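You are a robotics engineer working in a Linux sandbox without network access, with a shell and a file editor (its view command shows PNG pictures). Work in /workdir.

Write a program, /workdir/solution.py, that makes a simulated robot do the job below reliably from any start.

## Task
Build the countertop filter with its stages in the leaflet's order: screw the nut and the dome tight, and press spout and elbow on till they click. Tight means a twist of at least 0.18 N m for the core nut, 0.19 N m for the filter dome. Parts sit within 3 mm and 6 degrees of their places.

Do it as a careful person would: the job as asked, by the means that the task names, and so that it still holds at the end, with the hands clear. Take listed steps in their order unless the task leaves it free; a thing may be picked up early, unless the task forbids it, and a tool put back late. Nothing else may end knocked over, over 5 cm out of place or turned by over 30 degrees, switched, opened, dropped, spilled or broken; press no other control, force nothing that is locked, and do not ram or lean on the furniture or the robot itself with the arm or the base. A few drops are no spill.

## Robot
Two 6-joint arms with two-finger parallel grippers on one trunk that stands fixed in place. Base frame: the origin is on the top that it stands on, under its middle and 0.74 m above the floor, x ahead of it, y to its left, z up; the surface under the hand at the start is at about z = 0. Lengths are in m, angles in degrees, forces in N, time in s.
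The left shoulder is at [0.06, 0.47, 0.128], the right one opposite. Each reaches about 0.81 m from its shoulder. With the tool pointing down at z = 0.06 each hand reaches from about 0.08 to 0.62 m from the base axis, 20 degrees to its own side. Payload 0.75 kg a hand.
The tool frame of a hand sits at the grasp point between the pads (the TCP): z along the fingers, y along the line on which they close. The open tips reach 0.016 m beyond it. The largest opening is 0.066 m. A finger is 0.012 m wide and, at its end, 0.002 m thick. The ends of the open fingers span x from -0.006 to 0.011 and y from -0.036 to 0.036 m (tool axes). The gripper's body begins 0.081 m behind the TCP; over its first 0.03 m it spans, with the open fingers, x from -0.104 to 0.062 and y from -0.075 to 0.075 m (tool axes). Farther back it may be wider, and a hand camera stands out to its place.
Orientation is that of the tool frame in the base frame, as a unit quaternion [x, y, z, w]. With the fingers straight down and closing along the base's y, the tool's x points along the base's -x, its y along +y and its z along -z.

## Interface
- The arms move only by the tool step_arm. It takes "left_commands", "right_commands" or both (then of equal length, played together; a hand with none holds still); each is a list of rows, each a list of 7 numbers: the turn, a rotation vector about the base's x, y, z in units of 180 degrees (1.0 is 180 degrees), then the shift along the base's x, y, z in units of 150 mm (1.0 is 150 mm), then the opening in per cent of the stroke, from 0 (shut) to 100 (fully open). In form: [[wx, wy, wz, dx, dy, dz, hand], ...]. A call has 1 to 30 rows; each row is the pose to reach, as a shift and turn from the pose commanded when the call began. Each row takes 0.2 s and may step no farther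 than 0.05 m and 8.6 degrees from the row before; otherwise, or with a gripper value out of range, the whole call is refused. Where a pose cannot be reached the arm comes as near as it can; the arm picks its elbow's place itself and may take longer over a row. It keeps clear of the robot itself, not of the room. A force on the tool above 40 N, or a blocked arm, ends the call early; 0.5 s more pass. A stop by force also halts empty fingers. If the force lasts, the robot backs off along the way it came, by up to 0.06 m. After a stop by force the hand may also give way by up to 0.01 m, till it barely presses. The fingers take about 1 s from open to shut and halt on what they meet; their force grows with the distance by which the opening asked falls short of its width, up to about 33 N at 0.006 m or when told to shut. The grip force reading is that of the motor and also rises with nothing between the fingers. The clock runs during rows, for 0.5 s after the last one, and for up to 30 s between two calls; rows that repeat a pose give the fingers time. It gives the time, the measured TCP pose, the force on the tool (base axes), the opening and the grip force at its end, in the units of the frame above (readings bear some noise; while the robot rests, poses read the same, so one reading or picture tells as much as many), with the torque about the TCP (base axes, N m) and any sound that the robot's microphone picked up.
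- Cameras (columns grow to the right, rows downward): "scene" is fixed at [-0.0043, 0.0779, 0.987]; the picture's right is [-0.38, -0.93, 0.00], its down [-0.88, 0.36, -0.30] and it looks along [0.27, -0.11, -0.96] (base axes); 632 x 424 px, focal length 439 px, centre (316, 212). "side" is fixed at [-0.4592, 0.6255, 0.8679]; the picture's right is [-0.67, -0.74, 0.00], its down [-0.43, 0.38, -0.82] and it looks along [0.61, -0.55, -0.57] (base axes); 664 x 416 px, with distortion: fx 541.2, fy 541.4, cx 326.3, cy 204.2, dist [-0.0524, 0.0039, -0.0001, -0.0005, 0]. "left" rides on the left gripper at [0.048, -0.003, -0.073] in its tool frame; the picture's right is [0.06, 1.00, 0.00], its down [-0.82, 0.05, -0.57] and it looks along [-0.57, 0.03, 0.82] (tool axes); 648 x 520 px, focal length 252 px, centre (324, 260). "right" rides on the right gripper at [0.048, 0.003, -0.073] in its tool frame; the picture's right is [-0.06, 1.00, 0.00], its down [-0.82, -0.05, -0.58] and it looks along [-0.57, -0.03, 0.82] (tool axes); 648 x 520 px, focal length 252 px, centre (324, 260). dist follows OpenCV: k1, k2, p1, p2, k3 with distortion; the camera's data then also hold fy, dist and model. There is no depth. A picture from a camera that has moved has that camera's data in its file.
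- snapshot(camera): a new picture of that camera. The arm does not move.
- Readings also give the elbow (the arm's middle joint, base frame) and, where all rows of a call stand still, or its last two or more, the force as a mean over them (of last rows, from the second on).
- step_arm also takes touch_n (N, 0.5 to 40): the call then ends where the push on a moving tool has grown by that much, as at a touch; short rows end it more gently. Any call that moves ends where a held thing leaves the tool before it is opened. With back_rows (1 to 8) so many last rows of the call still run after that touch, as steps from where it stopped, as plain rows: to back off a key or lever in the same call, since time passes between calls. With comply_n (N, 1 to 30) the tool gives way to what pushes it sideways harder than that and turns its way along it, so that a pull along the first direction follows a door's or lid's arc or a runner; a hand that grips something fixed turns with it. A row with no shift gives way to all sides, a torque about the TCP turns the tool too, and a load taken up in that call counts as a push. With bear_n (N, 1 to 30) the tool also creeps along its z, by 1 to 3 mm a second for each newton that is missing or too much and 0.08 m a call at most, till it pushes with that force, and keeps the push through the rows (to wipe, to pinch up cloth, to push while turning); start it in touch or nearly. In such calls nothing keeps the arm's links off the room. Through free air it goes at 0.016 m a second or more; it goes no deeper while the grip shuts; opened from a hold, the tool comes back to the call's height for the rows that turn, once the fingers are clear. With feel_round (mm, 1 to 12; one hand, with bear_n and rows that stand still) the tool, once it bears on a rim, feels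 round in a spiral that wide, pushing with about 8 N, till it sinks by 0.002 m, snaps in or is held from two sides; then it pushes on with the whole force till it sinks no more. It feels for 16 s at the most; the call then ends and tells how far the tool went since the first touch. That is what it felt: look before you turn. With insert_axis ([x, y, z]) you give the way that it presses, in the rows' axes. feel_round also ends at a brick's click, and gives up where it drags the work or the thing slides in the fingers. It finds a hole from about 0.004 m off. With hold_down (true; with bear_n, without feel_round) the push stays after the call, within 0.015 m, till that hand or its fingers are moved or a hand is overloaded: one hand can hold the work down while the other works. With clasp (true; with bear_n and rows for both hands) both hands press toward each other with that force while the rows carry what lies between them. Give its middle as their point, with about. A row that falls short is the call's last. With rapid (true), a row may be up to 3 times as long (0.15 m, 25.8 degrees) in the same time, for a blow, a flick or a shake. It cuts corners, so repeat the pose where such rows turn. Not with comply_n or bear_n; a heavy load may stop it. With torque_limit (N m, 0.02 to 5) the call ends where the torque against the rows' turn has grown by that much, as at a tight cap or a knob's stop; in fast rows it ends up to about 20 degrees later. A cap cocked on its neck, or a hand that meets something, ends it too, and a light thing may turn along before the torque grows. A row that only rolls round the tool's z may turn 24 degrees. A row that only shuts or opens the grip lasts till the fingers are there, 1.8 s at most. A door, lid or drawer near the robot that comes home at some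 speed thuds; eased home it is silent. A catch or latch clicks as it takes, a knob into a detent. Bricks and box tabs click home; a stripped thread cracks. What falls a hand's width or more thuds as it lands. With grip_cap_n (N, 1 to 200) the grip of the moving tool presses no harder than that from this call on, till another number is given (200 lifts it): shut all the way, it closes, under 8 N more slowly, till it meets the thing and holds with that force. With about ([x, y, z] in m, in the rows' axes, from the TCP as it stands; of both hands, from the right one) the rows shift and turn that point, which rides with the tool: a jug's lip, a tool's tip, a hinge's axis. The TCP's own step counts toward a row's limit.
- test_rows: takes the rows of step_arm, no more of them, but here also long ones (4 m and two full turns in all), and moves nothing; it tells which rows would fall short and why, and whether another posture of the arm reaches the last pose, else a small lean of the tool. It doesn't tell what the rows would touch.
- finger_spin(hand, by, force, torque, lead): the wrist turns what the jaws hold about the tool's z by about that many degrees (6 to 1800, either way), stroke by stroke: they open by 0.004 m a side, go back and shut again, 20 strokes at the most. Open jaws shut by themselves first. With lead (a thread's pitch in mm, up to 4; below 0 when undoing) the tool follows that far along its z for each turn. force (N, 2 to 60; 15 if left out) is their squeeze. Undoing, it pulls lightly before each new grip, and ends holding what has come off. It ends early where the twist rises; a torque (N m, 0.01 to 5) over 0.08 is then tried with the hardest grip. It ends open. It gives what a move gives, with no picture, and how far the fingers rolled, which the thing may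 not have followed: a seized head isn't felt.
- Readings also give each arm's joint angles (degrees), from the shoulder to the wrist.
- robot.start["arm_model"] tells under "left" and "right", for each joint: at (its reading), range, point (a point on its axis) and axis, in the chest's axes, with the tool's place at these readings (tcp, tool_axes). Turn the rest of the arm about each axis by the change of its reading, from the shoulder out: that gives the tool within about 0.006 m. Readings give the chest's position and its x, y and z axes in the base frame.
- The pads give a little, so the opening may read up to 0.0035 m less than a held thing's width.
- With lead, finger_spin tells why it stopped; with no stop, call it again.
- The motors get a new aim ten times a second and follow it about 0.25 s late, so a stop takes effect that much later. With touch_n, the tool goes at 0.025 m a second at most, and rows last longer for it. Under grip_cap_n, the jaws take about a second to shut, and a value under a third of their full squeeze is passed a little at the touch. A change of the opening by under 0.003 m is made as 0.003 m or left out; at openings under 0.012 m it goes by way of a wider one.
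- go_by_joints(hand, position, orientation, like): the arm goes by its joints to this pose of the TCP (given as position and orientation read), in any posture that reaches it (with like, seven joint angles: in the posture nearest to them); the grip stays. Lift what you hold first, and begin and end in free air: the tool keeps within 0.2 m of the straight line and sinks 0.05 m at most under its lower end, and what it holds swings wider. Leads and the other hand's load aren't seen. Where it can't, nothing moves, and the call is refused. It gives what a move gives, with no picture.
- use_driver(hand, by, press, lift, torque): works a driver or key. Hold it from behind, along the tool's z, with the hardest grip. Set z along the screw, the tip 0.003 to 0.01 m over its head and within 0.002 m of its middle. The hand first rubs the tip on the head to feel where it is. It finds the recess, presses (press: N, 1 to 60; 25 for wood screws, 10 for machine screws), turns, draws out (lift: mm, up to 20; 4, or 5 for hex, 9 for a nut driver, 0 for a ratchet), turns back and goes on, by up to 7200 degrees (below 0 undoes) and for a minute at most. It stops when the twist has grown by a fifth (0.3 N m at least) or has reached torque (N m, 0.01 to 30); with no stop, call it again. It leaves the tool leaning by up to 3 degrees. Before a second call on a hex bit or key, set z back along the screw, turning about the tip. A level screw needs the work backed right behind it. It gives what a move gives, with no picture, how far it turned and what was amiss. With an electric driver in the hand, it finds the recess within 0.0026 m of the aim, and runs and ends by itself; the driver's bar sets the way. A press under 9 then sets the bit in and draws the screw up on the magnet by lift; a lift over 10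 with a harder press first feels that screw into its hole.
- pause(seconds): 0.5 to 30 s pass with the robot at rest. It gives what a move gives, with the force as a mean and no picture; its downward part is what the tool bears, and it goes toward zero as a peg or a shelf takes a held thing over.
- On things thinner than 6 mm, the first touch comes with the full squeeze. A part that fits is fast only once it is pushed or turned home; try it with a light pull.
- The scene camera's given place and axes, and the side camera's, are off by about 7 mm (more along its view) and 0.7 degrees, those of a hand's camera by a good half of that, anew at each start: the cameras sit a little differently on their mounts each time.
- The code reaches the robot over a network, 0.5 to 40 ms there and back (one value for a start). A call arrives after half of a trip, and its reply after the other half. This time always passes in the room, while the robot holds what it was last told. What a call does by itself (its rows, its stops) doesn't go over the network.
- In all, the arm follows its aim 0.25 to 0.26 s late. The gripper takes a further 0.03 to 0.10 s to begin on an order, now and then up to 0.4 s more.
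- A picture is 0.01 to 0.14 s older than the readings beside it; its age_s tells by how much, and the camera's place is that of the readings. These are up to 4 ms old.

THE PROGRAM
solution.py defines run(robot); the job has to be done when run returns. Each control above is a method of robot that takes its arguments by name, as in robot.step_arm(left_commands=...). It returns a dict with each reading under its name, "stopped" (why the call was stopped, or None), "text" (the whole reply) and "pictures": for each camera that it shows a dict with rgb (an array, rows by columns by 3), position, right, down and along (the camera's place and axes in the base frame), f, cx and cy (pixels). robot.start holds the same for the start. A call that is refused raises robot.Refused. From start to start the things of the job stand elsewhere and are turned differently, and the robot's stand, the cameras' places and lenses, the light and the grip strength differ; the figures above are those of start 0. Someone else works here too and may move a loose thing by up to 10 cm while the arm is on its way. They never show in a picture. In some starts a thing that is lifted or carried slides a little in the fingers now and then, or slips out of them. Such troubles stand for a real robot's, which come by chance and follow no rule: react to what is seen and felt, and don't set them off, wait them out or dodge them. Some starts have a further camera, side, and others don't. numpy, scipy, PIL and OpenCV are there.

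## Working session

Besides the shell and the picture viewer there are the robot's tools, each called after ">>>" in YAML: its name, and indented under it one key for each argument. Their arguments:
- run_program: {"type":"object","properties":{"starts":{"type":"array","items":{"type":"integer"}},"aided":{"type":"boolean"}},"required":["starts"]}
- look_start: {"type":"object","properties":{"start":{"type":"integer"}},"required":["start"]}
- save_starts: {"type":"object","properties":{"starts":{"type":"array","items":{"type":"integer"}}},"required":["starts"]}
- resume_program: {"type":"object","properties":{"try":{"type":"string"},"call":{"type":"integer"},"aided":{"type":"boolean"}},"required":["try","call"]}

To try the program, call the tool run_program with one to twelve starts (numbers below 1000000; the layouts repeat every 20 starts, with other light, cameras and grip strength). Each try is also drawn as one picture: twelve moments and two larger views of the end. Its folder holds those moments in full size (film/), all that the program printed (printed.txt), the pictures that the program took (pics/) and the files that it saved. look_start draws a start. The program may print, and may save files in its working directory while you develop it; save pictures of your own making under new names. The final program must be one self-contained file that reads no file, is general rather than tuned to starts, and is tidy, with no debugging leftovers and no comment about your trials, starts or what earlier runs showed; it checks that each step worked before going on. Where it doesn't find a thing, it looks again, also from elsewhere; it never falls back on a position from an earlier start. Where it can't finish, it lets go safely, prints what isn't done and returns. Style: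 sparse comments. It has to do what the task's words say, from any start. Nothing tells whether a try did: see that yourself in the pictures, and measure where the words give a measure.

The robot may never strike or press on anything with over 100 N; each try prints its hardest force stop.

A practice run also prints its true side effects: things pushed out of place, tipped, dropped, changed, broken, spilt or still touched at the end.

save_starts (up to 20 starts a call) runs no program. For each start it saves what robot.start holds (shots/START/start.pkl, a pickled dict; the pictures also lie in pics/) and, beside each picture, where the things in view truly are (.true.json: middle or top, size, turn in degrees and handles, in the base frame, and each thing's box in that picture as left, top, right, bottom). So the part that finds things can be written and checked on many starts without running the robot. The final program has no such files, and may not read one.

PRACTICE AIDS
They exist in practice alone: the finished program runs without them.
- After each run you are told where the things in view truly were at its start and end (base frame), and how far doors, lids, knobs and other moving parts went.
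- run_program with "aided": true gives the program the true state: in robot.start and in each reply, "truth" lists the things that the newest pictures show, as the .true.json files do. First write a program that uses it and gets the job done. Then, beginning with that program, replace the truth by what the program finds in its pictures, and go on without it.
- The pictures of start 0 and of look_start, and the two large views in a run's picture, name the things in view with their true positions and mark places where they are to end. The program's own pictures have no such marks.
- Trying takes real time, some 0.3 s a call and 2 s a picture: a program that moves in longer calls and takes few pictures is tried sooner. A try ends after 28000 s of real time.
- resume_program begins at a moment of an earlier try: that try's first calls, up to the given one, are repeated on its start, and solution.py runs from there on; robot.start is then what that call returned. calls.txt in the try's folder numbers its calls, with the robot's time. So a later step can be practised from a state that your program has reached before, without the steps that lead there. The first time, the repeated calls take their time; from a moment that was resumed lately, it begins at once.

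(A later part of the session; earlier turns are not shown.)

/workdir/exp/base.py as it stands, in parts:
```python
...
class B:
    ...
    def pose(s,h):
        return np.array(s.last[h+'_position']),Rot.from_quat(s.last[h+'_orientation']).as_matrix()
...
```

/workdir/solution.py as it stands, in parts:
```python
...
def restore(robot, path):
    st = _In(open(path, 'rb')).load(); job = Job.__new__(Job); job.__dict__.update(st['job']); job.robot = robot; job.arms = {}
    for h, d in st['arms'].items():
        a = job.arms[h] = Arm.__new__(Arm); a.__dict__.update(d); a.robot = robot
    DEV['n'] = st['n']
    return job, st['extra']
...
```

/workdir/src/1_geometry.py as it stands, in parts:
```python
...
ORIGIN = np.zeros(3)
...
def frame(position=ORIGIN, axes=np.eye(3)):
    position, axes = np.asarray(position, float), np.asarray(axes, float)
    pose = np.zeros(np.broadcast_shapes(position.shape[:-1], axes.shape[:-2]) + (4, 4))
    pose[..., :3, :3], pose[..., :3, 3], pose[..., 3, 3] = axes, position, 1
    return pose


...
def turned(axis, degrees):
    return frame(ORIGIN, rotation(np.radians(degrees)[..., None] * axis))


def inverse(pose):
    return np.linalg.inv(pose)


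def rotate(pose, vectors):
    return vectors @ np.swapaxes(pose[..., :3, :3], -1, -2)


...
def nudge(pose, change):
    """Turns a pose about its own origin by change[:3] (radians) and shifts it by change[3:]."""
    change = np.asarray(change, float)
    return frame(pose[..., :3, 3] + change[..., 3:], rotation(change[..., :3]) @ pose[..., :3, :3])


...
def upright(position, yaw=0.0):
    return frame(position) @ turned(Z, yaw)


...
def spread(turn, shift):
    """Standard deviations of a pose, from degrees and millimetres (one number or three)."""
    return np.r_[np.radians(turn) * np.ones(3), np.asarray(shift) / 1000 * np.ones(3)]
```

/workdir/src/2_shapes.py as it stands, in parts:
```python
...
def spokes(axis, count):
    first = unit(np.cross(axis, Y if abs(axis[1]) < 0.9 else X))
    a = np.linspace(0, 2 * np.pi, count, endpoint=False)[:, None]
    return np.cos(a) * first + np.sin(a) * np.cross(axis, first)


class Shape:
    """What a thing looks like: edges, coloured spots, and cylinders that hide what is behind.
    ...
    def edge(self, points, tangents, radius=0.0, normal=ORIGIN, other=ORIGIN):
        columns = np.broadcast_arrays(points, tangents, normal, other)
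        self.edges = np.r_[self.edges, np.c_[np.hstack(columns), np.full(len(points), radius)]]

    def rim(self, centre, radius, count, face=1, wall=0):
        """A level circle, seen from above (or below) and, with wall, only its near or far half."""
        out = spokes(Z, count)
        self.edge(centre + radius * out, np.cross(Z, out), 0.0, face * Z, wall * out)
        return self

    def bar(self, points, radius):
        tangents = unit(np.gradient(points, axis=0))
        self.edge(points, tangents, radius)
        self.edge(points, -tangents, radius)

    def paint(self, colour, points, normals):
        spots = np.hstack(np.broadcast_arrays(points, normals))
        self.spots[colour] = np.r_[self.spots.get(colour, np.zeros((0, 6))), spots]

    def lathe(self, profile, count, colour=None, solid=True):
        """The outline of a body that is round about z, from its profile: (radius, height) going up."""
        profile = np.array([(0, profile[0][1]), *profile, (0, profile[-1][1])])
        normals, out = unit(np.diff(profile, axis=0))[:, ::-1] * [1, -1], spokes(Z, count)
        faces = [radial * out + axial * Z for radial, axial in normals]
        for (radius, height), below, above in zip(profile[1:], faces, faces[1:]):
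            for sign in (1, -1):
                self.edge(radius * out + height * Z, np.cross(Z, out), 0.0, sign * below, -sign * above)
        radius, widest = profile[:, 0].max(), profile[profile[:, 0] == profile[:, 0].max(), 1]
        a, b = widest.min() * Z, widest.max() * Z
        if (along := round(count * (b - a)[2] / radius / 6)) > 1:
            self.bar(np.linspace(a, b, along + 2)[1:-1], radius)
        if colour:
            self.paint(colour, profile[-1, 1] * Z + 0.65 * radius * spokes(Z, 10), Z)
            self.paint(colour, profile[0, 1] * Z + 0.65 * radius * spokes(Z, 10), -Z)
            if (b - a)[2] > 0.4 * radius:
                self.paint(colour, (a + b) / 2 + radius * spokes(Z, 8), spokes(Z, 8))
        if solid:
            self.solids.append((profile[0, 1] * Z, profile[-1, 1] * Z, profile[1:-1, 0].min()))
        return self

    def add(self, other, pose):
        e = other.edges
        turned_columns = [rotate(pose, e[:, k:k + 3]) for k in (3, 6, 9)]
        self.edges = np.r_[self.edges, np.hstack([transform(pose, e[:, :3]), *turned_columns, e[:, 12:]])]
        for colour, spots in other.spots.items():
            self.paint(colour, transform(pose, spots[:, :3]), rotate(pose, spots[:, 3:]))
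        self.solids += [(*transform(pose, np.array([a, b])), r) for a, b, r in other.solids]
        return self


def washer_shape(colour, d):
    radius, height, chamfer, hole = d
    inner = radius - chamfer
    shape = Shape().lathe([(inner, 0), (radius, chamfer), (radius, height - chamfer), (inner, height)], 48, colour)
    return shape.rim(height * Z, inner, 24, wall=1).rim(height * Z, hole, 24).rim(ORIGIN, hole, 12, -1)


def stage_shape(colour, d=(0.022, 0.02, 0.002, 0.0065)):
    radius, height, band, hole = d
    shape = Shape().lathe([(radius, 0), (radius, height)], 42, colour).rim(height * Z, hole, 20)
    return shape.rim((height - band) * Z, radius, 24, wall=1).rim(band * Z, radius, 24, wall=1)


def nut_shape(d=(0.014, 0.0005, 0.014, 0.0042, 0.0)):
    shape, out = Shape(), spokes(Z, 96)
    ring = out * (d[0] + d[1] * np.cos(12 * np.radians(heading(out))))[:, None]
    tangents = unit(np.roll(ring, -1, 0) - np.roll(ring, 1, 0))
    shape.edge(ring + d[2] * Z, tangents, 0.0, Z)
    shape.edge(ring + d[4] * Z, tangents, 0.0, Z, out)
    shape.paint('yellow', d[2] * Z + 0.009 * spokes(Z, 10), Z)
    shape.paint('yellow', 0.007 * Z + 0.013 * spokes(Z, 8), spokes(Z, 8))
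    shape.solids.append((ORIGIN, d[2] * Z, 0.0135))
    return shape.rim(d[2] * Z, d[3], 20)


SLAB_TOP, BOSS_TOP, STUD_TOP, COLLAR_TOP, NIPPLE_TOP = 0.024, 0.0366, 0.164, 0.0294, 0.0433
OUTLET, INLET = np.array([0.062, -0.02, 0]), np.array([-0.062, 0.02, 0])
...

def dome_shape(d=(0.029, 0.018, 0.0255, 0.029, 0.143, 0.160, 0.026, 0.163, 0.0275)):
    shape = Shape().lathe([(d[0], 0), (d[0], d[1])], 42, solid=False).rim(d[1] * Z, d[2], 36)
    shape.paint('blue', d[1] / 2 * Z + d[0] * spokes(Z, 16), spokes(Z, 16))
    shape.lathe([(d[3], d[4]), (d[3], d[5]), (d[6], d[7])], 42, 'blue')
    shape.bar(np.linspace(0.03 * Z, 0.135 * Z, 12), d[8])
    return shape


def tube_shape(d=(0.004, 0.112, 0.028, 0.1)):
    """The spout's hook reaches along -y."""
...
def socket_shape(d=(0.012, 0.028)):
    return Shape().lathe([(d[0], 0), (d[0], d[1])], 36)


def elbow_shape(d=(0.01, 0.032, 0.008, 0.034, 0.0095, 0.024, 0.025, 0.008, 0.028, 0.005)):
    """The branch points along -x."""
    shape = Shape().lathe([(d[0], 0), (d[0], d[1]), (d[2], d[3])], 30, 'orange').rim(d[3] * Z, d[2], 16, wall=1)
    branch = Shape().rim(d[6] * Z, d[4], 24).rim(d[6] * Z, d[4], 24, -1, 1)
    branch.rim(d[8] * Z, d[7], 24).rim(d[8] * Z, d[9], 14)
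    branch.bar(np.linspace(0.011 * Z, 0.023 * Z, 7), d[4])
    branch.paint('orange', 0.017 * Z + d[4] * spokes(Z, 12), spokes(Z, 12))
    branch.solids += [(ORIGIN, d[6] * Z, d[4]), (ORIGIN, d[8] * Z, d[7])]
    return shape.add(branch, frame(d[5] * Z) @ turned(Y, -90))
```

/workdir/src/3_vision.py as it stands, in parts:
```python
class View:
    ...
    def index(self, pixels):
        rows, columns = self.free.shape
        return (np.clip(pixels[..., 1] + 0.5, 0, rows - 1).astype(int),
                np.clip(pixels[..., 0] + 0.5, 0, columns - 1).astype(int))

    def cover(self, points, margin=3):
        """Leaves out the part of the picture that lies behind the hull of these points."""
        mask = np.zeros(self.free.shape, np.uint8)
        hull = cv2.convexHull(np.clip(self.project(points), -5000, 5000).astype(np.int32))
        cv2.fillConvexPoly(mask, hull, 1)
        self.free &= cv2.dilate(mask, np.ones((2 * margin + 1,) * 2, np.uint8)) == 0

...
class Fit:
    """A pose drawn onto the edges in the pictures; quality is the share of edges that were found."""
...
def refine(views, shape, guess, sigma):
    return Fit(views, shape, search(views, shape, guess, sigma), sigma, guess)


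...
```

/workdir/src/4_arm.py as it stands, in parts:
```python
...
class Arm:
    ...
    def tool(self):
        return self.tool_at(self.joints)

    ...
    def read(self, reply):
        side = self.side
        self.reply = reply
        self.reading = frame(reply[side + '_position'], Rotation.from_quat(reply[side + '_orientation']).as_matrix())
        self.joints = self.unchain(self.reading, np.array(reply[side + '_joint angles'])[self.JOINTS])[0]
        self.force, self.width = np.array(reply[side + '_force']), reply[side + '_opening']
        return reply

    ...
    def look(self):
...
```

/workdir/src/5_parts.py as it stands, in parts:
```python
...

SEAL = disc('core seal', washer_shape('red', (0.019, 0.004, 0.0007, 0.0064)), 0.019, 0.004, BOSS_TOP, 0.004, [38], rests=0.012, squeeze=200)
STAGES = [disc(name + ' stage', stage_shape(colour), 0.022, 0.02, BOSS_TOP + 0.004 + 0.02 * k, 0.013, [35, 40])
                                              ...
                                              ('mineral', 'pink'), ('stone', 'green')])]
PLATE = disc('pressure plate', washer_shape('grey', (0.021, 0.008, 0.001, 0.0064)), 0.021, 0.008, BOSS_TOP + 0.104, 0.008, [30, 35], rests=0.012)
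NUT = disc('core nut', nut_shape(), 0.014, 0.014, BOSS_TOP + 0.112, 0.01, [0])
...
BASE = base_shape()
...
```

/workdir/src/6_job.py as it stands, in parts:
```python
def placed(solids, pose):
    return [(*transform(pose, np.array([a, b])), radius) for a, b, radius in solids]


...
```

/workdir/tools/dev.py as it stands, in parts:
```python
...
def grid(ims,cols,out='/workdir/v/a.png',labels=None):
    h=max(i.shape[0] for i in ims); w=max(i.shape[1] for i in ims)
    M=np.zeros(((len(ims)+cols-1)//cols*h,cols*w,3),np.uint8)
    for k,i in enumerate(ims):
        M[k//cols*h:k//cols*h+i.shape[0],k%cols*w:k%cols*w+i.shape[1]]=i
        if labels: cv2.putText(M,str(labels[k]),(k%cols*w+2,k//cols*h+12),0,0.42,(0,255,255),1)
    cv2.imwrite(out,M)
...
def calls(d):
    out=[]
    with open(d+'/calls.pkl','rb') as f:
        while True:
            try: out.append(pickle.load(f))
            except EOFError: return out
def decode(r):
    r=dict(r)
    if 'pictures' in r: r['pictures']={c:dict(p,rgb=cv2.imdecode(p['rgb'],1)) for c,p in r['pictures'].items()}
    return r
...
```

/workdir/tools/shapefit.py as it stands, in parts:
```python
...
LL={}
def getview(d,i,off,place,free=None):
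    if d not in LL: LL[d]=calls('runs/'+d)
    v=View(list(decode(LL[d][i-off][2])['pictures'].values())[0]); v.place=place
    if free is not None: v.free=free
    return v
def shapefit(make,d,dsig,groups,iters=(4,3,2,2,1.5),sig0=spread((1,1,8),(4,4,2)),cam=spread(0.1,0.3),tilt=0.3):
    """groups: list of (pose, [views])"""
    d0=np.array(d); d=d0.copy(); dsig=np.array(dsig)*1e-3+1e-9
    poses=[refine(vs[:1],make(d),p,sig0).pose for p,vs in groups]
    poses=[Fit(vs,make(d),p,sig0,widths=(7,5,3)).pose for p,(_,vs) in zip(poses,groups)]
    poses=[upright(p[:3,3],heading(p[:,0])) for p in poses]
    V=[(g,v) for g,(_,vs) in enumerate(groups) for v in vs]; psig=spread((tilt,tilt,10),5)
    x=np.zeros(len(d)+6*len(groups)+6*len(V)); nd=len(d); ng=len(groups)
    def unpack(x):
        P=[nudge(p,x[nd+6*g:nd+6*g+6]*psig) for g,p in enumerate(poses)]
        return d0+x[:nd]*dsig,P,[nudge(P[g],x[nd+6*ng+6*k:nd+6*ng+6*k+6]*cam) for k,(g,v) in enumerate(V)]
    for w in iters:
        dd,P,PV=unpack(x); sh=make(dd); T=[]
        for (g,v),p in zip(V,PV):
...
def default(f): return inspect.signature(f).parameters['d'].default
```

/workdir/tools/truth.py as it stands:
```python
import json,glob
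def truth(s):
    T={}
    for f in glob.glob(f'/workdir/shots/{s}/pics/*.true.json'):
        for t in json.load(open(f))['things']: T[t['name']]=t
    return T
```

View /workdir/v/a.png

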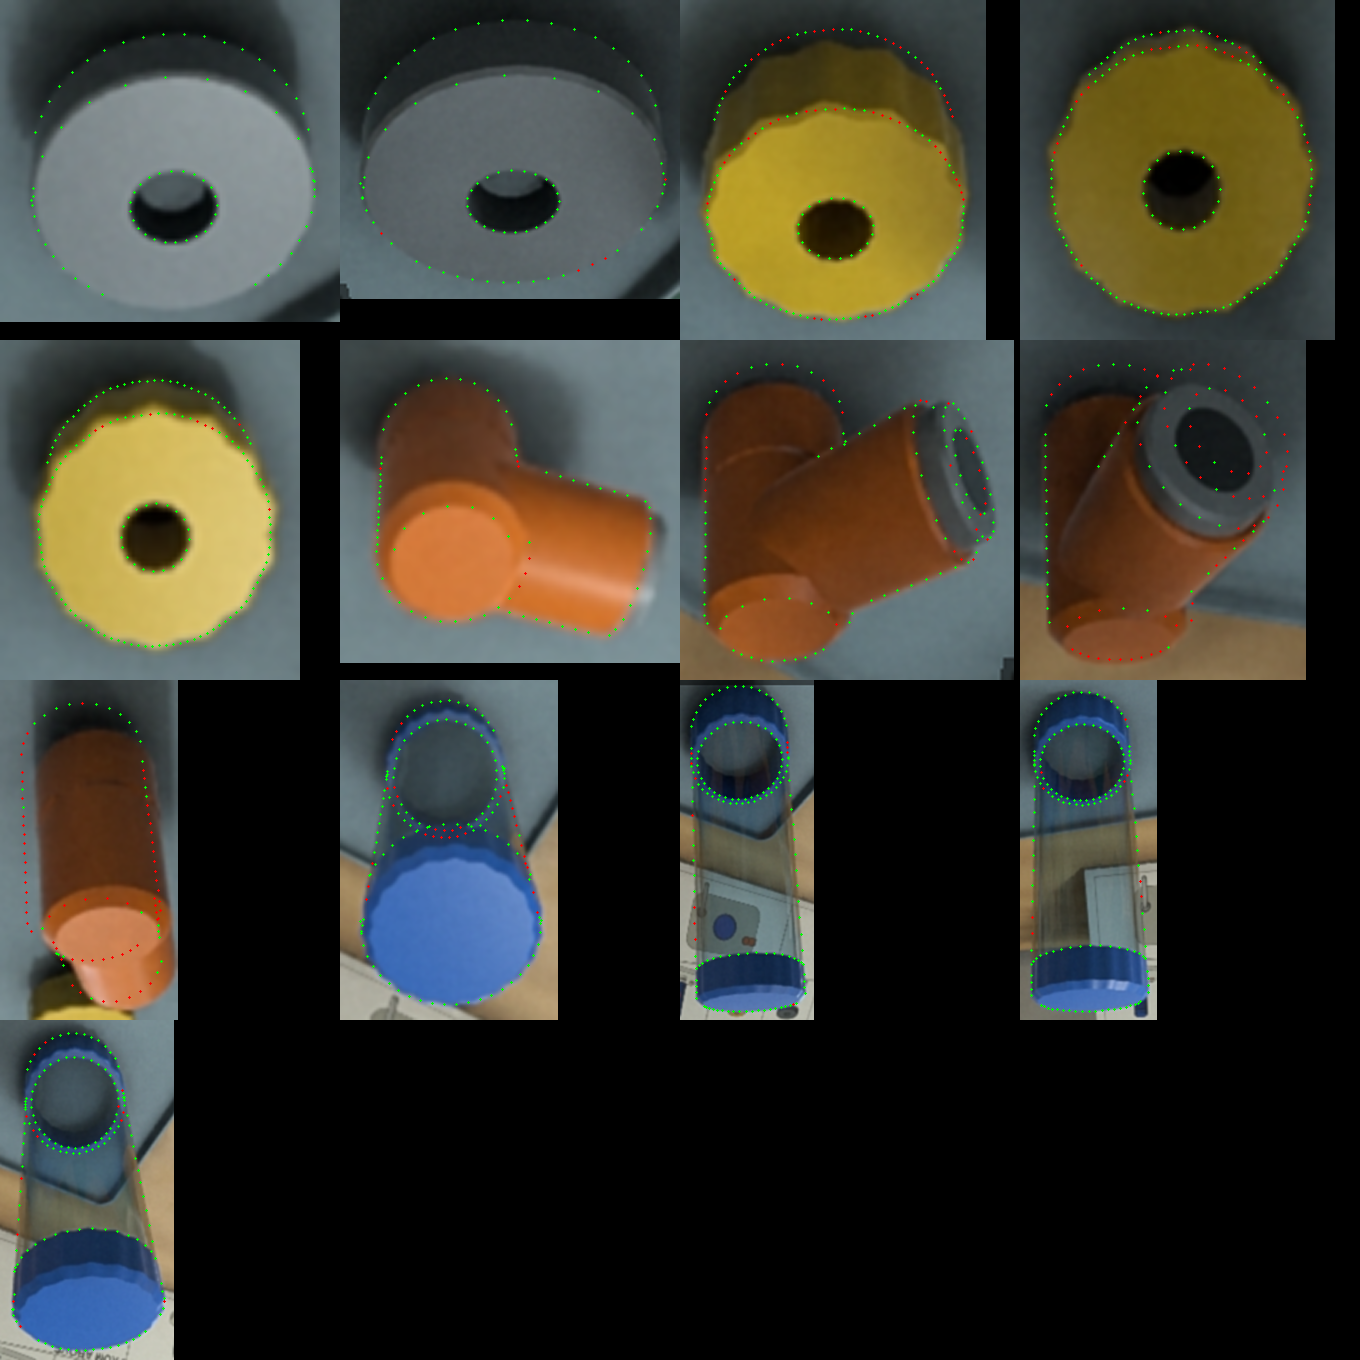

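```bash
cd /workdir; python3 - <<'E'
p='src/2_shapes.py'; s=open(p).read()
s=s.replace("def nut_shape(d=(0.014, 0.0005, 0.014, 0.0042, 0.0)):","def nut_shape(d=(0.0139, 0.0003, 0.014, 0.0041, 0.003)):").replace("np.cos(12 *","np.cos(16 *")
s=s.replace("def elbow_shape(d=(0.01, 0.032, 0.008, 0.034, 0.0095, 0.024, 0.025, 0.008, 0.028, 0.005)):","def elbow_shape(d=(0.01, 0.0315, 0.008, 0.034, 0.0094, 0.0235, 0.025, 0.0078, 0.028, 0.005, 0.008, 0.002)):")
s=s.replace("lathe([(d[0], 0), (d[0], d[1]), (d[2], d[3])], 30, 'orange')","lathe([(d[10], 0), (d[0], d[11]), (d[0], d[1]), (d[2], d[3])], 30, 'orange')")
s=s.replace("d=(0.029, 0.018, 0.0255, 0.029, 0.143, 0.160, 0.026, 0.163, 0.0275)","d=(0.029, 0.0175, 0.0253, 0.0289, 0.1448, 0.1592, 0.0254, 0.163, 0.0289)")
open(p,'w').write(s)
E
cat > tools/s5.py <<'E'
exec(open('/workdir/tools/shapefit.py').read())
views,places=pickle.load(open('runs/013_start0/views.pkl','rb'))
G={}
for n,i,pl,fr in views: G.setdefault(n,[]).append(getview('013_start0',i,34,pl,fr))
ims=[]
print('nut'); ims+=shapefit(nut_shape,default(nut_shape),(0.5,0.5,0.1,1,2),[(upright(np.array([.2182,-.3112,.0048]),-87),G['core nut'][::-1])])[1]
print('elbow'); p=upright(np.array([.2578,-.3847,.004]),-89)
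ims+=shapefit(elbow_shape,default(elbow_shape),(.1,1,1,.1,1,1.5,2,1,.3,1,1.5,1.5),[(p,[v]) for v in G['inlet elbow']],sig0=spread((1,1,2),(4,4,3)),tilt=1)[1]
def both(d): return tube_shape(d[:4]).add(socket_shape(d[4:]),np.eye(4))
print('spout'); ims+=shapefit(both,(0.004, 0.112, 0.028, 0.1,0.012,0.028),(1,4,4,6,2,2),[(places['spout'],G['spout'][2:]+G['spout'][:2]+G['filter dome'][2:3])],iters=(8,6,5,4,3,2,2),tilt=2,cam=spread(0.3,1))[1]
grid(ims,5)
E
time python3 tools/s5.py
```

```text
nut
d [13.84, 0.07, 14.0, 4.08, 4.21]
   pose [ 218.14 -311.32    4.79] yaw -84.9 [0.2  0.42]
   view q 0.79 n 155 own-common [-0.38 -0.1   0.19] [0.16 0.79 0.07]
   view q 0.81 n 141 own-common [ 0.02 -0.03  0.28] [-0.52 -0.13  0.03]
   view q 0.93 n 153 own-common [ 0.32 -0.01 -0.67] [-0.91  0.15 -0.88]
elbow
d [9.92, 31.9, 7.96, 33.99, 9.6, 23.2, 25.51, 7.69, 28.22, 4.97, 7.58, 2.36]
   pose [ 258.34 -383.95    1.85] yaw -89.0 [0.35 0.24]
   pose [ 258.24 -385.22    3.74] yaw -88.7 [ 0.11 -0.14]
   pose [ 258.16 -386.72    3.83] yaw -88.3 [-0.25 -0.18]
   pose [ 256.43 -383.4     4.16] yaw -87.9 [-0.27  0.02]
   view q 0.95 n 79 own-common [ 0.04 -0.07  0.09] [-0.16 -0.15 -0.04]
   view q 0.81 n 122 own-common [ 0.17 -0.06 -0.  ] [-0.06 -0.32 -0.05]
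   view q 0.84 n 119 own-common [ 0.02 -0.07 -0.02] [-0.03  0.04 -0.01]
   view q 0.89 n 89 own-common [ 0.01  0.32 -0.2 ] [0.07 0.06 0.13]
spout
d [3.98, 112.92, 27.13, 100.65, 12.79, 26.6]
   pose [ 375.36 -365.23    3.46] yaw -87.3 [-1.82 -0.  ]
   view q 0.73 n 140 own-common [ 0.74 -1.36 -0.1 ] [-0.85 -0.06  1.78]
   view q 0.54 n 150 own-common [0.57 0.39 0.1 ] [-0.38 -0.13  0.71]
   view q 0.63 n 147 own-common [ 0.19  0.38 -1.11] [-0.02  0.17 -1.02]
   view q 0.67 n 146 own-common [-0.44  1.48 -0.94] [ 0.63  0.86 -1.07]
   view q 0.48 n 150 own-common [0.21 0.37 0.84] [-0.26 -0.57  0.09]
   view q 0.74 n 141 own-common [ 0.78 -0.53 -1.07] [ 0.53 -0.13 -0.64]
real	0m13.166s
user	0m19.850s
sys	0m0.241s
```

View /workdir/v/a.png

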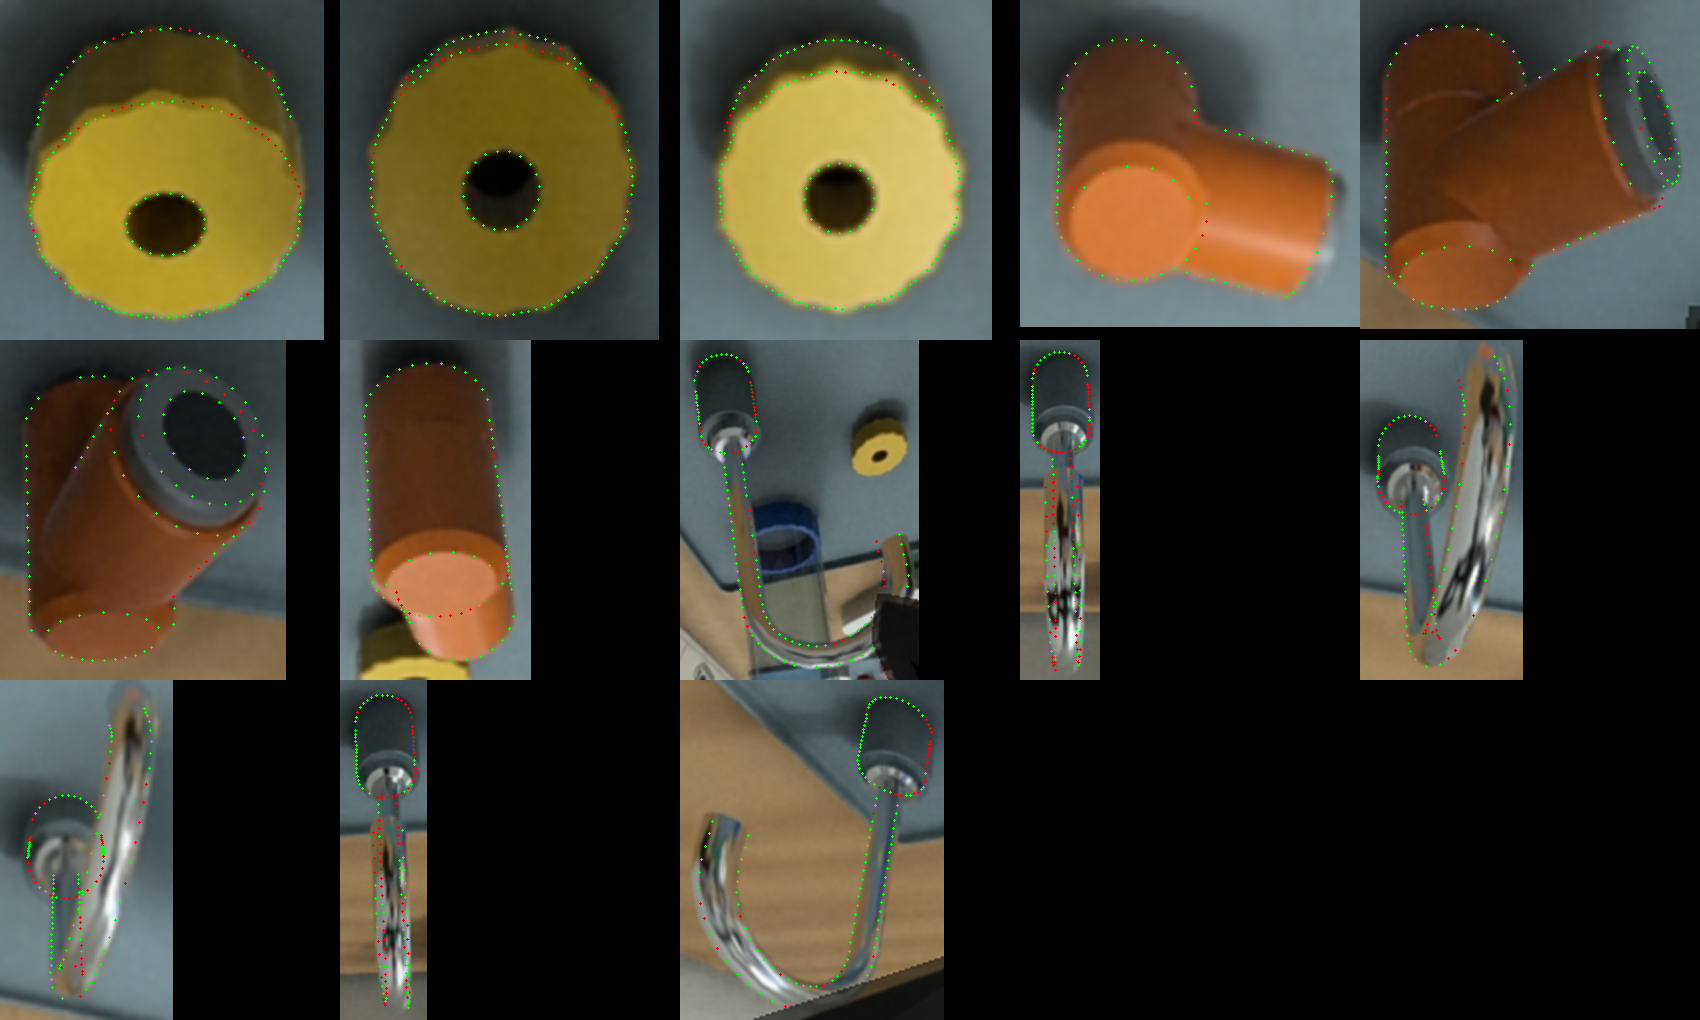

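```bash
cd /workdir; python3 - <<'E'
exec(open('/workdir/tools/dev.py').read())
L=calls('runs/013_start0')
ims=[]
for i,b in ((59,(270,30,470,260)),(69,(40,70,240,300)),(67,(0,0,200,230))):
    r=decode(L[i-34][2]); im=r['pictures']['right']['rgb'][b[1]:b[3],b[0]:b[2],::-1]; ims.append(cv2.resize(im,None,fx=2.8,fy=2.8,interpolation=cv2.INTER_CUBIC))
grid(ims,3)
E
```

```text
(no output)
```

View /workdir/v/a.png

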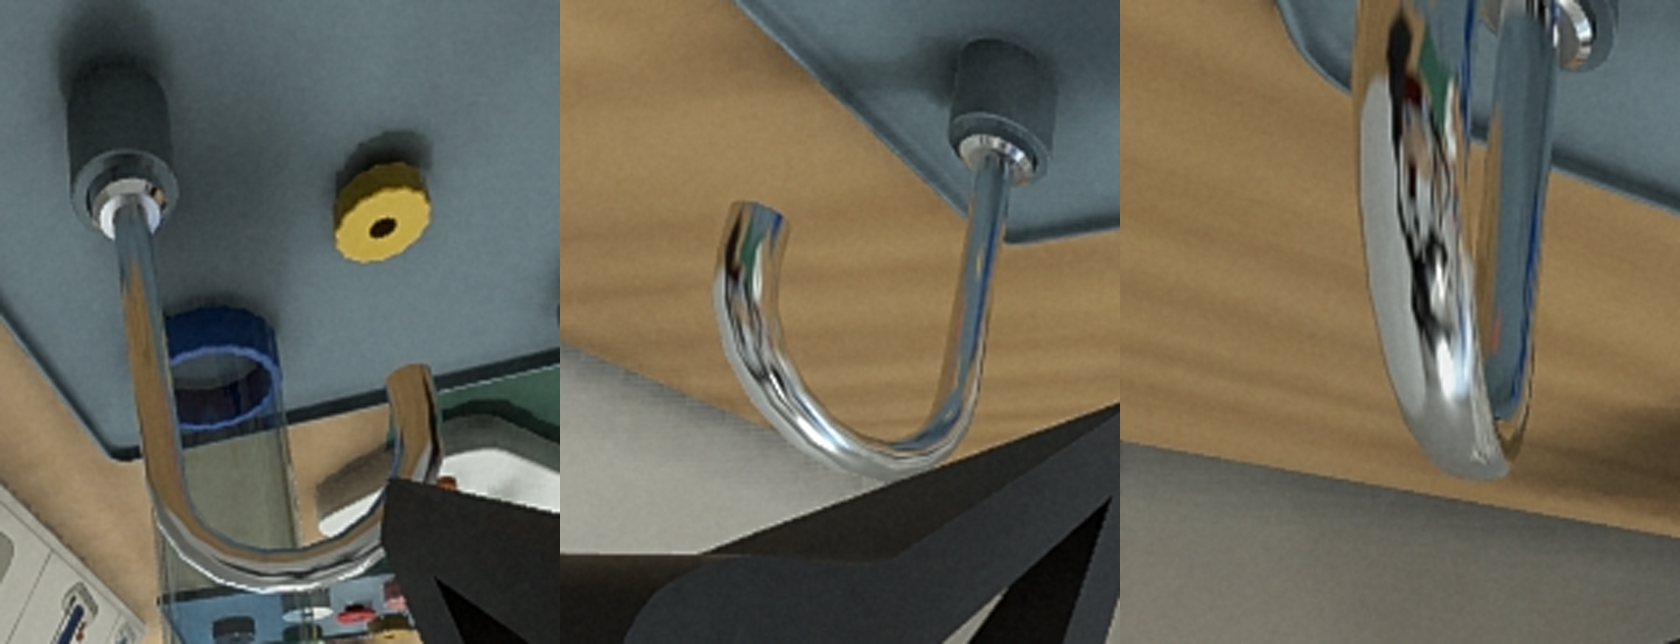

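```bash
cd /workdir; cat > tools/s5.py <<'E'
exec(open('/workdir/tools/shapefit.py').read())
views,places=pickle.load(open('runs/013_start0/views.pkl','rb'))
G={}
for n,i,pl,fr in views: G.setdefault(n,[]).append(getview('013_start0',i,34,pl,fr))
ims=[]
def both(d):
    r=d[0]; R=(d[1]-r)/2; s=tube_shape((r,d[2]-R-r,R,d[3]))
    s.rim(d[5]*Z,d[4],20).rim(d[7]*Z,d[6],20,wall=1)
    return s.add(socket_shape(d[8:]),turned(X,-1.5))
p=upright(np.array([0.37536,-0.36523,0.0035]),-87.3); p=nudge(p,[0,-0.032,0,0,0,0])
print('spout'); ims+=shapefit(both,(0.0048,0.061,0.144,0.098,0.008,0.034,0.01,0.032,0.0128,0.028),(1,.4,.4,4,1,2,.2,2,1,1),[(p,[G['spout'][2],G['filter dome'][2],G['spout'][4],G['spout'][0],G['spout'][3]])],iters=(6,5,4,3,2,2),tilt=3,cam=spread(0.4,1.5))[1]
# left arm
job,_=restore(None,'runs/009_start0/ck_018_core_seal.pkl'); arm=job.arms['left']
def lv(d,i,off):
    if d not in LL: LL[d]=calls('runs/'+d)
    j=i-off
    while LL[d][j][0]!='step_arm' and j>0: j-=1
    if j: arm.read(LL[d][j][2])
    class R: snapshot=staticmethod(lambda camera: decode(LL[d][i-off][2]))
    arm.robot=R; return arm.look()
print('seal'); p=upright(np.array([.301,.191,.012]))
ims+=shapefit(lambda d:washer_shape('red',d),(0.019,0.004,0.0007,0.0064),(0.5,0.3,1,1),[(p,[lv('009_start0',22,0),lv('009_start0',20,0),lv('010_start0',22,18),lv('010_start0',20,18)])])[1][:2]
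print('stages'); gs=[]
for c,(i,j),xy in (('white',(58,60),(.344,.121)),('gold',(94,96),(.261,.256)),('black',(132,134),(.417,.182)),('pink',(173,175),(.254,.126)),('green',(212,214),(.351,.251))):
    vs=[lv('007_start0',j,0),lv('007_start0',i,0)]; gs.append((refine(vs[:1],stage_shape(c),upright(np.array([xy[0]+.004,xy[1]+.002,.004])),spread(0.5,4)).pose,vs))
ims+=shapefit(lambda d:stage_shape(None,d),default(stage_shape),(0.5,0.5,1,1),gs,sig0=spread(0.3,0.5))[1][:3]
grid(ims,5)
E
time python3 tools/s5.py
```

```text
spout
d [4.13, 60.47, 144.01, 96.18, 7.97, 34.17, 10.03, 31.93, 13.99, 27.23]
   pose [ 376.11 -364.06    3.21] yaw -91.0 [-0.7   0.47]
   view q 0.76 n 169 own-common [-0.23  0.93  0.53] [-0.38 -0.82  0.7 ]
   view q 0.68 n 167 own-common [ 0.22 -1.35 -0.09] [-0.18  0.02  0.25]
   view q 0.58 n 177 own-common [ 0.17  0.17 -1.12] [-0.17  0.22  0.42]
   view q 0.65 n 176 own-common [-0.1   0.03 -0.76] [ 0.42  0.84 -0.34]
   view q 0.64 n 177 own-common [0.07 0.28 0.73] [-0.06 -0.6  -0.14]
seal
d [18.87, 3.89, 0.44, 6.39]
   pose [300.98 189.82  11.24] yaw -0.8 [ 0.52 -0.07]
   view q 0.96 n 72 own-common [ 0.13 -0.32 -0.05] [-0.09  0.31  0.  ]
   view q 0.90 n 73 own-common [-0.12  0.1   0.18] [-0.04  0.07  0.  ]
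   view q 0.96 n 72 own-common [ 0.28 -0.13 -0.13] [-0.03  0.29  0.  ]
   view q 0.93 n 72 own-common [-0.35  0.5  -0.09] [ 0.04  0.07 -0.  ]
stages
d [21.99, 20.06, 1.45, 6.46]
   pose [346.94 122.63   3.26] yaw 7.6 [0.42 0.44]
   pose [264.36 258.12   2.6 ] yaw 0.2 [0.4  0.05]
   pose [420.51 185.21   1.3 ] yaw 10.1 [0.47 0.43]
   pose [258.95 126.01   3.97] yaw -0.0 [-0.02 -0.02]
   pose [354.11 253.93   1.81] yaw -0.2 [ 0.44 -0.14]
   view q 0.84 n 90 own-common [ 0.48  0.68 -0.88] [-0.32  0.65 -0.38]
   view q 0.85 n 84 own-common [-0.24  0.59 -0.68] [-0.42  0.33 -0.01]
   view q 0.83 n 93 own-common [ 0.39  0.56 -0.63] [ 0.11  0.53 -0.6 ]
   view q 0.97 n 90 own-common [-0.57 -0.36  0.62] [ 0.02  0.46 -0.07]
   view q 0.75 n 92 own-common [ 0.3  -0.42  0.49] [-1.02  0.35  1.27]
   view q 0.96 n 81 own-common [-0.27  1.54 -2.38] [-0.06  0.36  0.17]
   view q 0.00 n 68 own-common [-0.07 -0.03  0.02] [-0.01 -0.04  0.  ]
   view q 0.03 n 75 own-common [-0.15  0.17  0.07] [-0.01 -0.06 -0.  ]
   view q 0.84 n 91 own-common [ 0.1   0.58 -0.41] [-0.01  0.94 -0.88]
   view q 0.87 n 87 own-common [-0.66  0.36 -0.4 ] [ 0.59  0.75 -0.26]
real	0m16.374s
user	0m24.274s
sys	0m0.344s
```

View /workdir/v/a.png

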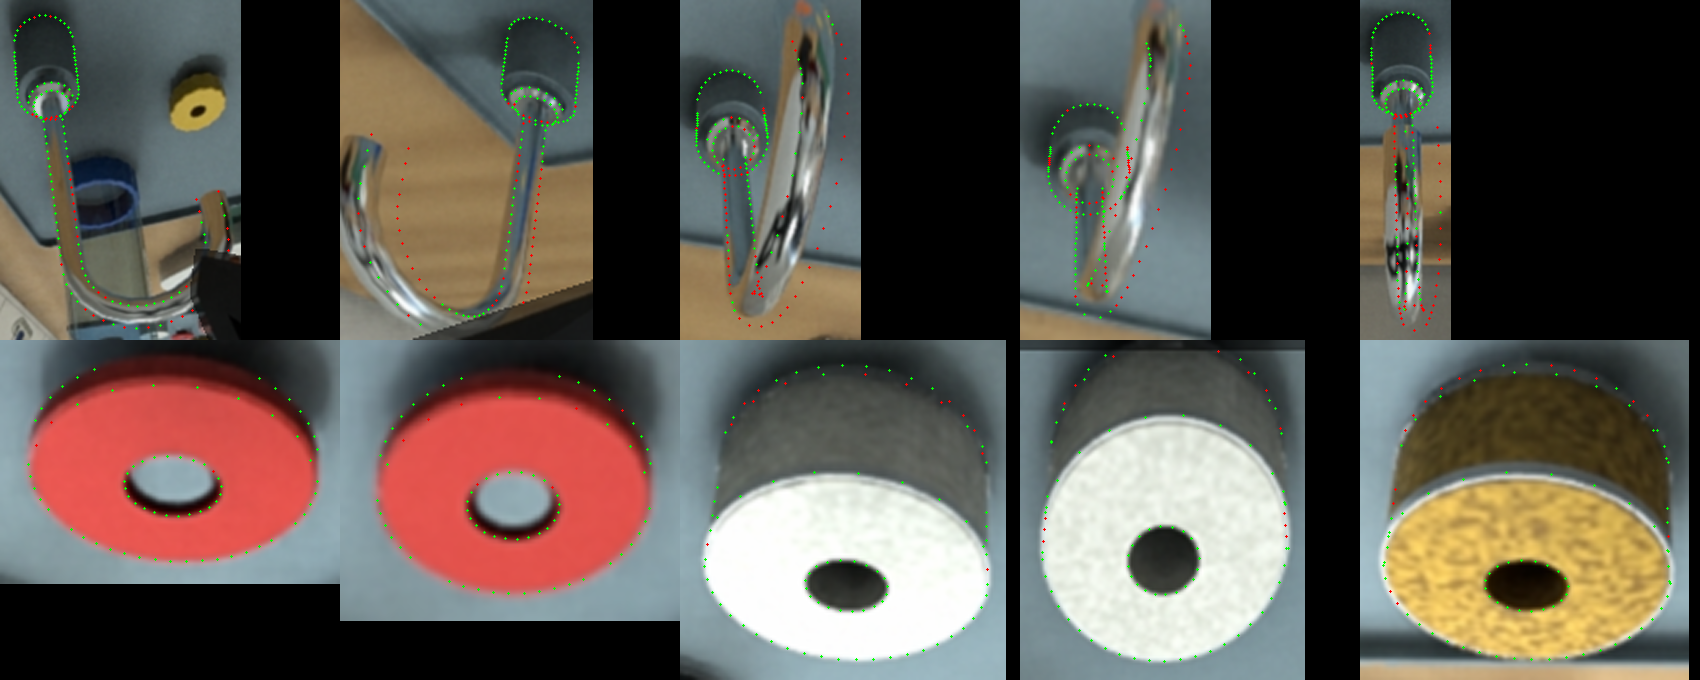

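```bash
cd /workdir; python3 - <<'E'
p='src/2_shapes.py'; s=open(p).read()
a=s.index("def stage_shape"); b=s.index("SLAB_TOP, BOSS_TOP")
s=s[:a]+'''def stage_shape(colour):
    shape = Shape().rim(0.02 * Z, 0.022, 48).rim(0.02 * Z, 0.0065, 24).rim(ORIGIN, 0.022, 42, wall=1)
    shape.rim(ORIGIN, 0.022, 42, -1).bar(np.linspace(0.004 * Z, 0.016 * Z, 5), 0.0215)
    return shape.fill(colour, 0, 0.02, 0.022)


def nut_shape():
    shape = Shape().rim(0.014 * Z, 0.01385, 48).rim(0.014 * Z, 0.0041, 24).rim(0.0042 * Z, 0.01385, 36, wall=1)
    return shape.fill('yellow', 0, 0.014, 0.0135)


'''+s[b:]
a=s.index("        if colour:\n            self.paint(colour, profile[-1, 1]"); b=s.index("    def add(self")
s=s[:a]+'''        return self

    def fill(self, colour, low, high, radius):
        """Makes a cylinder about z solid and paints it."""
        self.paint(colour, high * Z + 0.65 * radius * spokes(Z, 10), Z)
        self.paint(colour, low * Z + 0.65 * radius * spokes(Z, 10), -Z)
        if high - low > 0.4 * radius:
            self.paint(colour, (low + high) / 2 * Z + radius * spokes(Z, 8), spokes(Z, 8))
        self.solids.append((low * Z, high * Z, radius))
        return self

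'''+s[b:]
s=s.replace("def lathe(self, profile, count, colour=None, solid=True):","def lathe(self, profile, count):")
s=s.replace('''        self.edge(points, -tangents, radius)
''','''        self.edge(points, -tangents, radius)
        return self
''')
a=s.index("def washer_shape"); b=s.index("def stage_shape")
s=s[:a]+'''def washer_shape(colour, radius, height):
    chamfer, hole = 0.0005, 0.0064
    inner = radius - chamfer
    shape = Shape().lathe([(inner, 0), (radius, chamfer), (radius, height - chamfer), (inner, height)], 48)
    shape.rim(height * Z, inner, 24, wall=1).rim(height * Z, hole, 24).rim(ORIGIN, hole, 12, -1)
    return shape.fill(colour, 0, height, inner)


'''+s[b:]
a=s.index("def dome_shape")
s=s[:a]+'''def dome_shape():
    shape = Shape().lathe([(0.029, 0), (0.029, 0.0175)], 42).rim(0.0175 * Z, 0.0253, 36)
    shape.paint('blue', 0.009 * Z + 0.029 * spokes(Z, 16), spokes(Z, 16))
    shape.lathe([(0.0289, 0.1448), (0.0289, 0.1592), (0.0254, 0.163)], 42).fill('blue', 0.1448, 0.163, 0.0254)
    return shape.bar(np.linspace(0.03 * Z, 0.135 * Z, 12), 0.0289)


def tube_shape(d=(0.0045, 0.1115, 0.028, 0.097)):
    """The spout's hook reaches along -y."""
    a = np.radians(np.linspace(0, 180, 24))[:, None]
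    hook = d[1] * Z + d[2] * (np.sin(a) * Z + (np.cos(a) - 1) * Y)
    tail = np.linspace(hook[-1], hook[-1] * Y + d[3] * Z, 4)[1:]
    shape = Shape().bar(np.r_[np.linspace(0.042 * Z, d[1] * Z, 18, endpoint=False), hook, tail], d[0])
    return shape.rim(0.034 * Z, 0.008, 16).rim(0.032 * Z, 0.01, 16, wall=1)


def socket_shape():
    return Shape().lathe([(0.014, 0), (0.014, 0.0275)], 36)


def elbow_shape():
    """The branch points along -x."""
    shape = Shape().lathe([(0.0077, 0), (0.01, 0.0023), (0.01, 0.032), (0.008, 0.034)], 30)
    shape.rim(0.034 * Z, 0.008, 16, wall=1).fill('orange', 0, 0.034, 0.009)
    branch = Shape().rim(0.0255 * Z, 0.0096, 24).rim(0.0255 * Z, 0.0096, 24, -1, 1)
    branch.rim(0.0282 * Z, 0.0077, 24).rim(0.0282 * Z, 0.005, 14).bar(np.linspace(0.011 * Z, 0.023 * Z, 7), 0.0096)
    branch.paint('orange', 0.017 * Z + 0.0096 * spokes(Z, 12), spokes(Z, 12))
    branch.solids += [(ORIGIN, 0.0255 * Z, 0.0096), (ORIGIN, 0.0282 * Z, 0.0077)]
    return shape.add(branch, frame(0.0232 * Z) @ turned(Y, -90))
'''
open(p,'w').write(s)
p='src/5_parts.py'; s=open(p).read()
s=s.replace("washer_shape('red', (0.019, 0.004, 0.0007, 0.0064))","washer_shape('red', 0.01885, 0.004)").replace("washer_shape('grey', (0.021, 0.008, 0.001, 0.0064))","washer_shape('grey', 0.0208, 0.008)")
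open(p,'w').write(s)
p='tools/shapefit.py'; s=open(p).read()
s=s.replace("    poses=[refine(vs[:1]","    poses=[p for p,vs in groups]\n    if sig0 is not None: poses=[refine(vs[:1]").replace("    poses=[Fit(vs,make","    if sig0 is not None: poses=[Fit(vs,make").replace("    poses=[upright(p[:3,3]","    if sig0 is not None: poses=[upright(p[:3,3]")
s+='''
def armview(arm,d,i,off):
    if d not in LL: LL[d]=calls('runs/'+d)
    j=i-off
    while LL[d][j][0]=='snapshot' and j>0: j-=1
    if arm.side+'_position' in LL[d][j][2]: arm.read(LL[d][j][2])
    class R: snapshot=staticmethod(lambda camera: decode(LL[d][i-off][2]))
    arm.robot=R; return arm.look()
'''
open(p,'w').write(s)
E
cat > tools/s5.py <<'E'
exec(open('/workdir/tools/shapefit.py').read())
views,places=pickle.load(open('runs/013_start0/views.pkl','rb'))
G={}
for n,i,pl,fr in views: G.setdefault(n,[]).append(getview('013_start0',i,34,pl,fr))
ims=[]
def both(d):
    r=d[0]; R=(d[1]-r)/2; return tube_shape((r,d[2]-R-r,R,d[3])).add(socket_shape(),turned(X,-1.5))
p=upright(np.array([0.3762,-0.3645,0.0035]),-87); p=nudge(p,[0,-0.036,0,0,0,0])
print('spout'); ims+=shapefit(both,(0.0048,0.061,0.144,0.097),(1,.4,.4,4),[(p,[G['spout'][2],G['filter dome'][2],G['spout'][4],G['spout'][0],G['spout'][3]])],iters=(3,3,3,2,2),tilt=1,cam=spread(0.3,1),sig0=None)[1]
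grid(ims,5)
job,_=restore(None,'runs/010_start0/ck_038_above.pkl'); arm=job.arms['left']
for d,off,ii in (('010_start0',18,(39,43,47)),('011_start0',38,(49,61)),('009_start0',0,(35,38))):
  for i in ii:
    v=armview(arm,d,i,off); f=refine([v],SEAL.shape,arm.tool@job.held[1],spread(3,3)); f=Fit([v],SEAL.shape,f.pose,spread(3,5))
    for a,b,r in placed(SEAL.bulk,f.pose): v.cover(np.concatenate([e+r*spokes(Z,16) for e in (a,b)]))
    b=refine([v],BASE,job.base,spread((.5,.5,1.5),(3,3,2)))
    print(d,i,'q %.2f %.2f'%(f.quality,b.quality),'in hand',1000*(inverse(arm.tool)@f.pose)[:3,3],'rel',1000*rotate(job.base,(inverse(b.pose)@f.pose)[:3,3]), 'base',1000*b.pose[:3,3],np.degrees(b.pose[:2,2]))
print(1000*job.held[1][:3,3])
E
time python3 tools/s5.py
```

```text
spout
d [4.65, 61.04, 143.25, 96.59]
   pose [ 376.3  -363.64    3.45] yaw -87.6 [-1.84 -0.24]
   view q 0.84 n 164 own-common [-0.23  0.94 -0.21] [-1.08 -0.08  1.08]
   view q 0.85 n 164 own-common [ 0.63 -1.53 -0.65] [0.34 0.11 0.86]
   view q 0.78 n 170 own-common [-0.15 -0.12 -0.19] [ 0.05 -0.36 -0.06]
   view q 0.77 n 169 own-common [-0.23 -0.17  0.21] [ 0.06  0.14 -0.06]
   view q 0.73 n 173 own-common [ 0.53  0.06 -0.45] [ 0.09  1.03 -0.04]
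010_start0 39 q 0.90 0.79 in hand [ 4.41 -0.   11.19] rel [  0.5    2.13 152.  ] base [245.91 -57.49  -0.1 ] [-0.16 -0.08]
010_start0 43 q 0.92 0.81 in hand [ 4.47 -0.   11.05] rel [ -0.51   1.89 148.68] base [245.76 -57.44  -0.26] [-0.15 -0.1 ]
010_start0 47 q 0.90 0.77 in hand [ 4.38  0.04 11.17] rel [  0.41   0.19 146.46] base [245.83 -57.47  -0.2 ] [-0.15 -0.2 ]
011_start0 49 q 0.87 0.84 in hand [ 4.51 -0.01 10.98] rel [ -1.24   1.81 148.65] base [245.88 -57.39  -0.05] [-0.08 -0.19]
011_start0 61 q 0.90 0.80 in hand [ 4.38  0.01 11.16] rel [ -0.84   1.62 148.48] base [245.8  -57.26  -0.17] [-0.15 -0.17]
009_start0 35 q 0.98 0.85 in hand [ 7.54 -0.02 15.52] rel [-19.78  13.62 175.28] base [245.89 -57.16   0.13] [-0.02 -0.14]
009_start0 38 q 1.00 0.82 in hand [ 7.52 -0.02 15.55] rel [ -0.72   1.65 169.46] base [245.75 -57.17  -0.23] [-0.01 -0.23]
[ 3.4   0.01 12.94]
real	0m6.602s
user	0m9.007s
sys	0m0.220s
```

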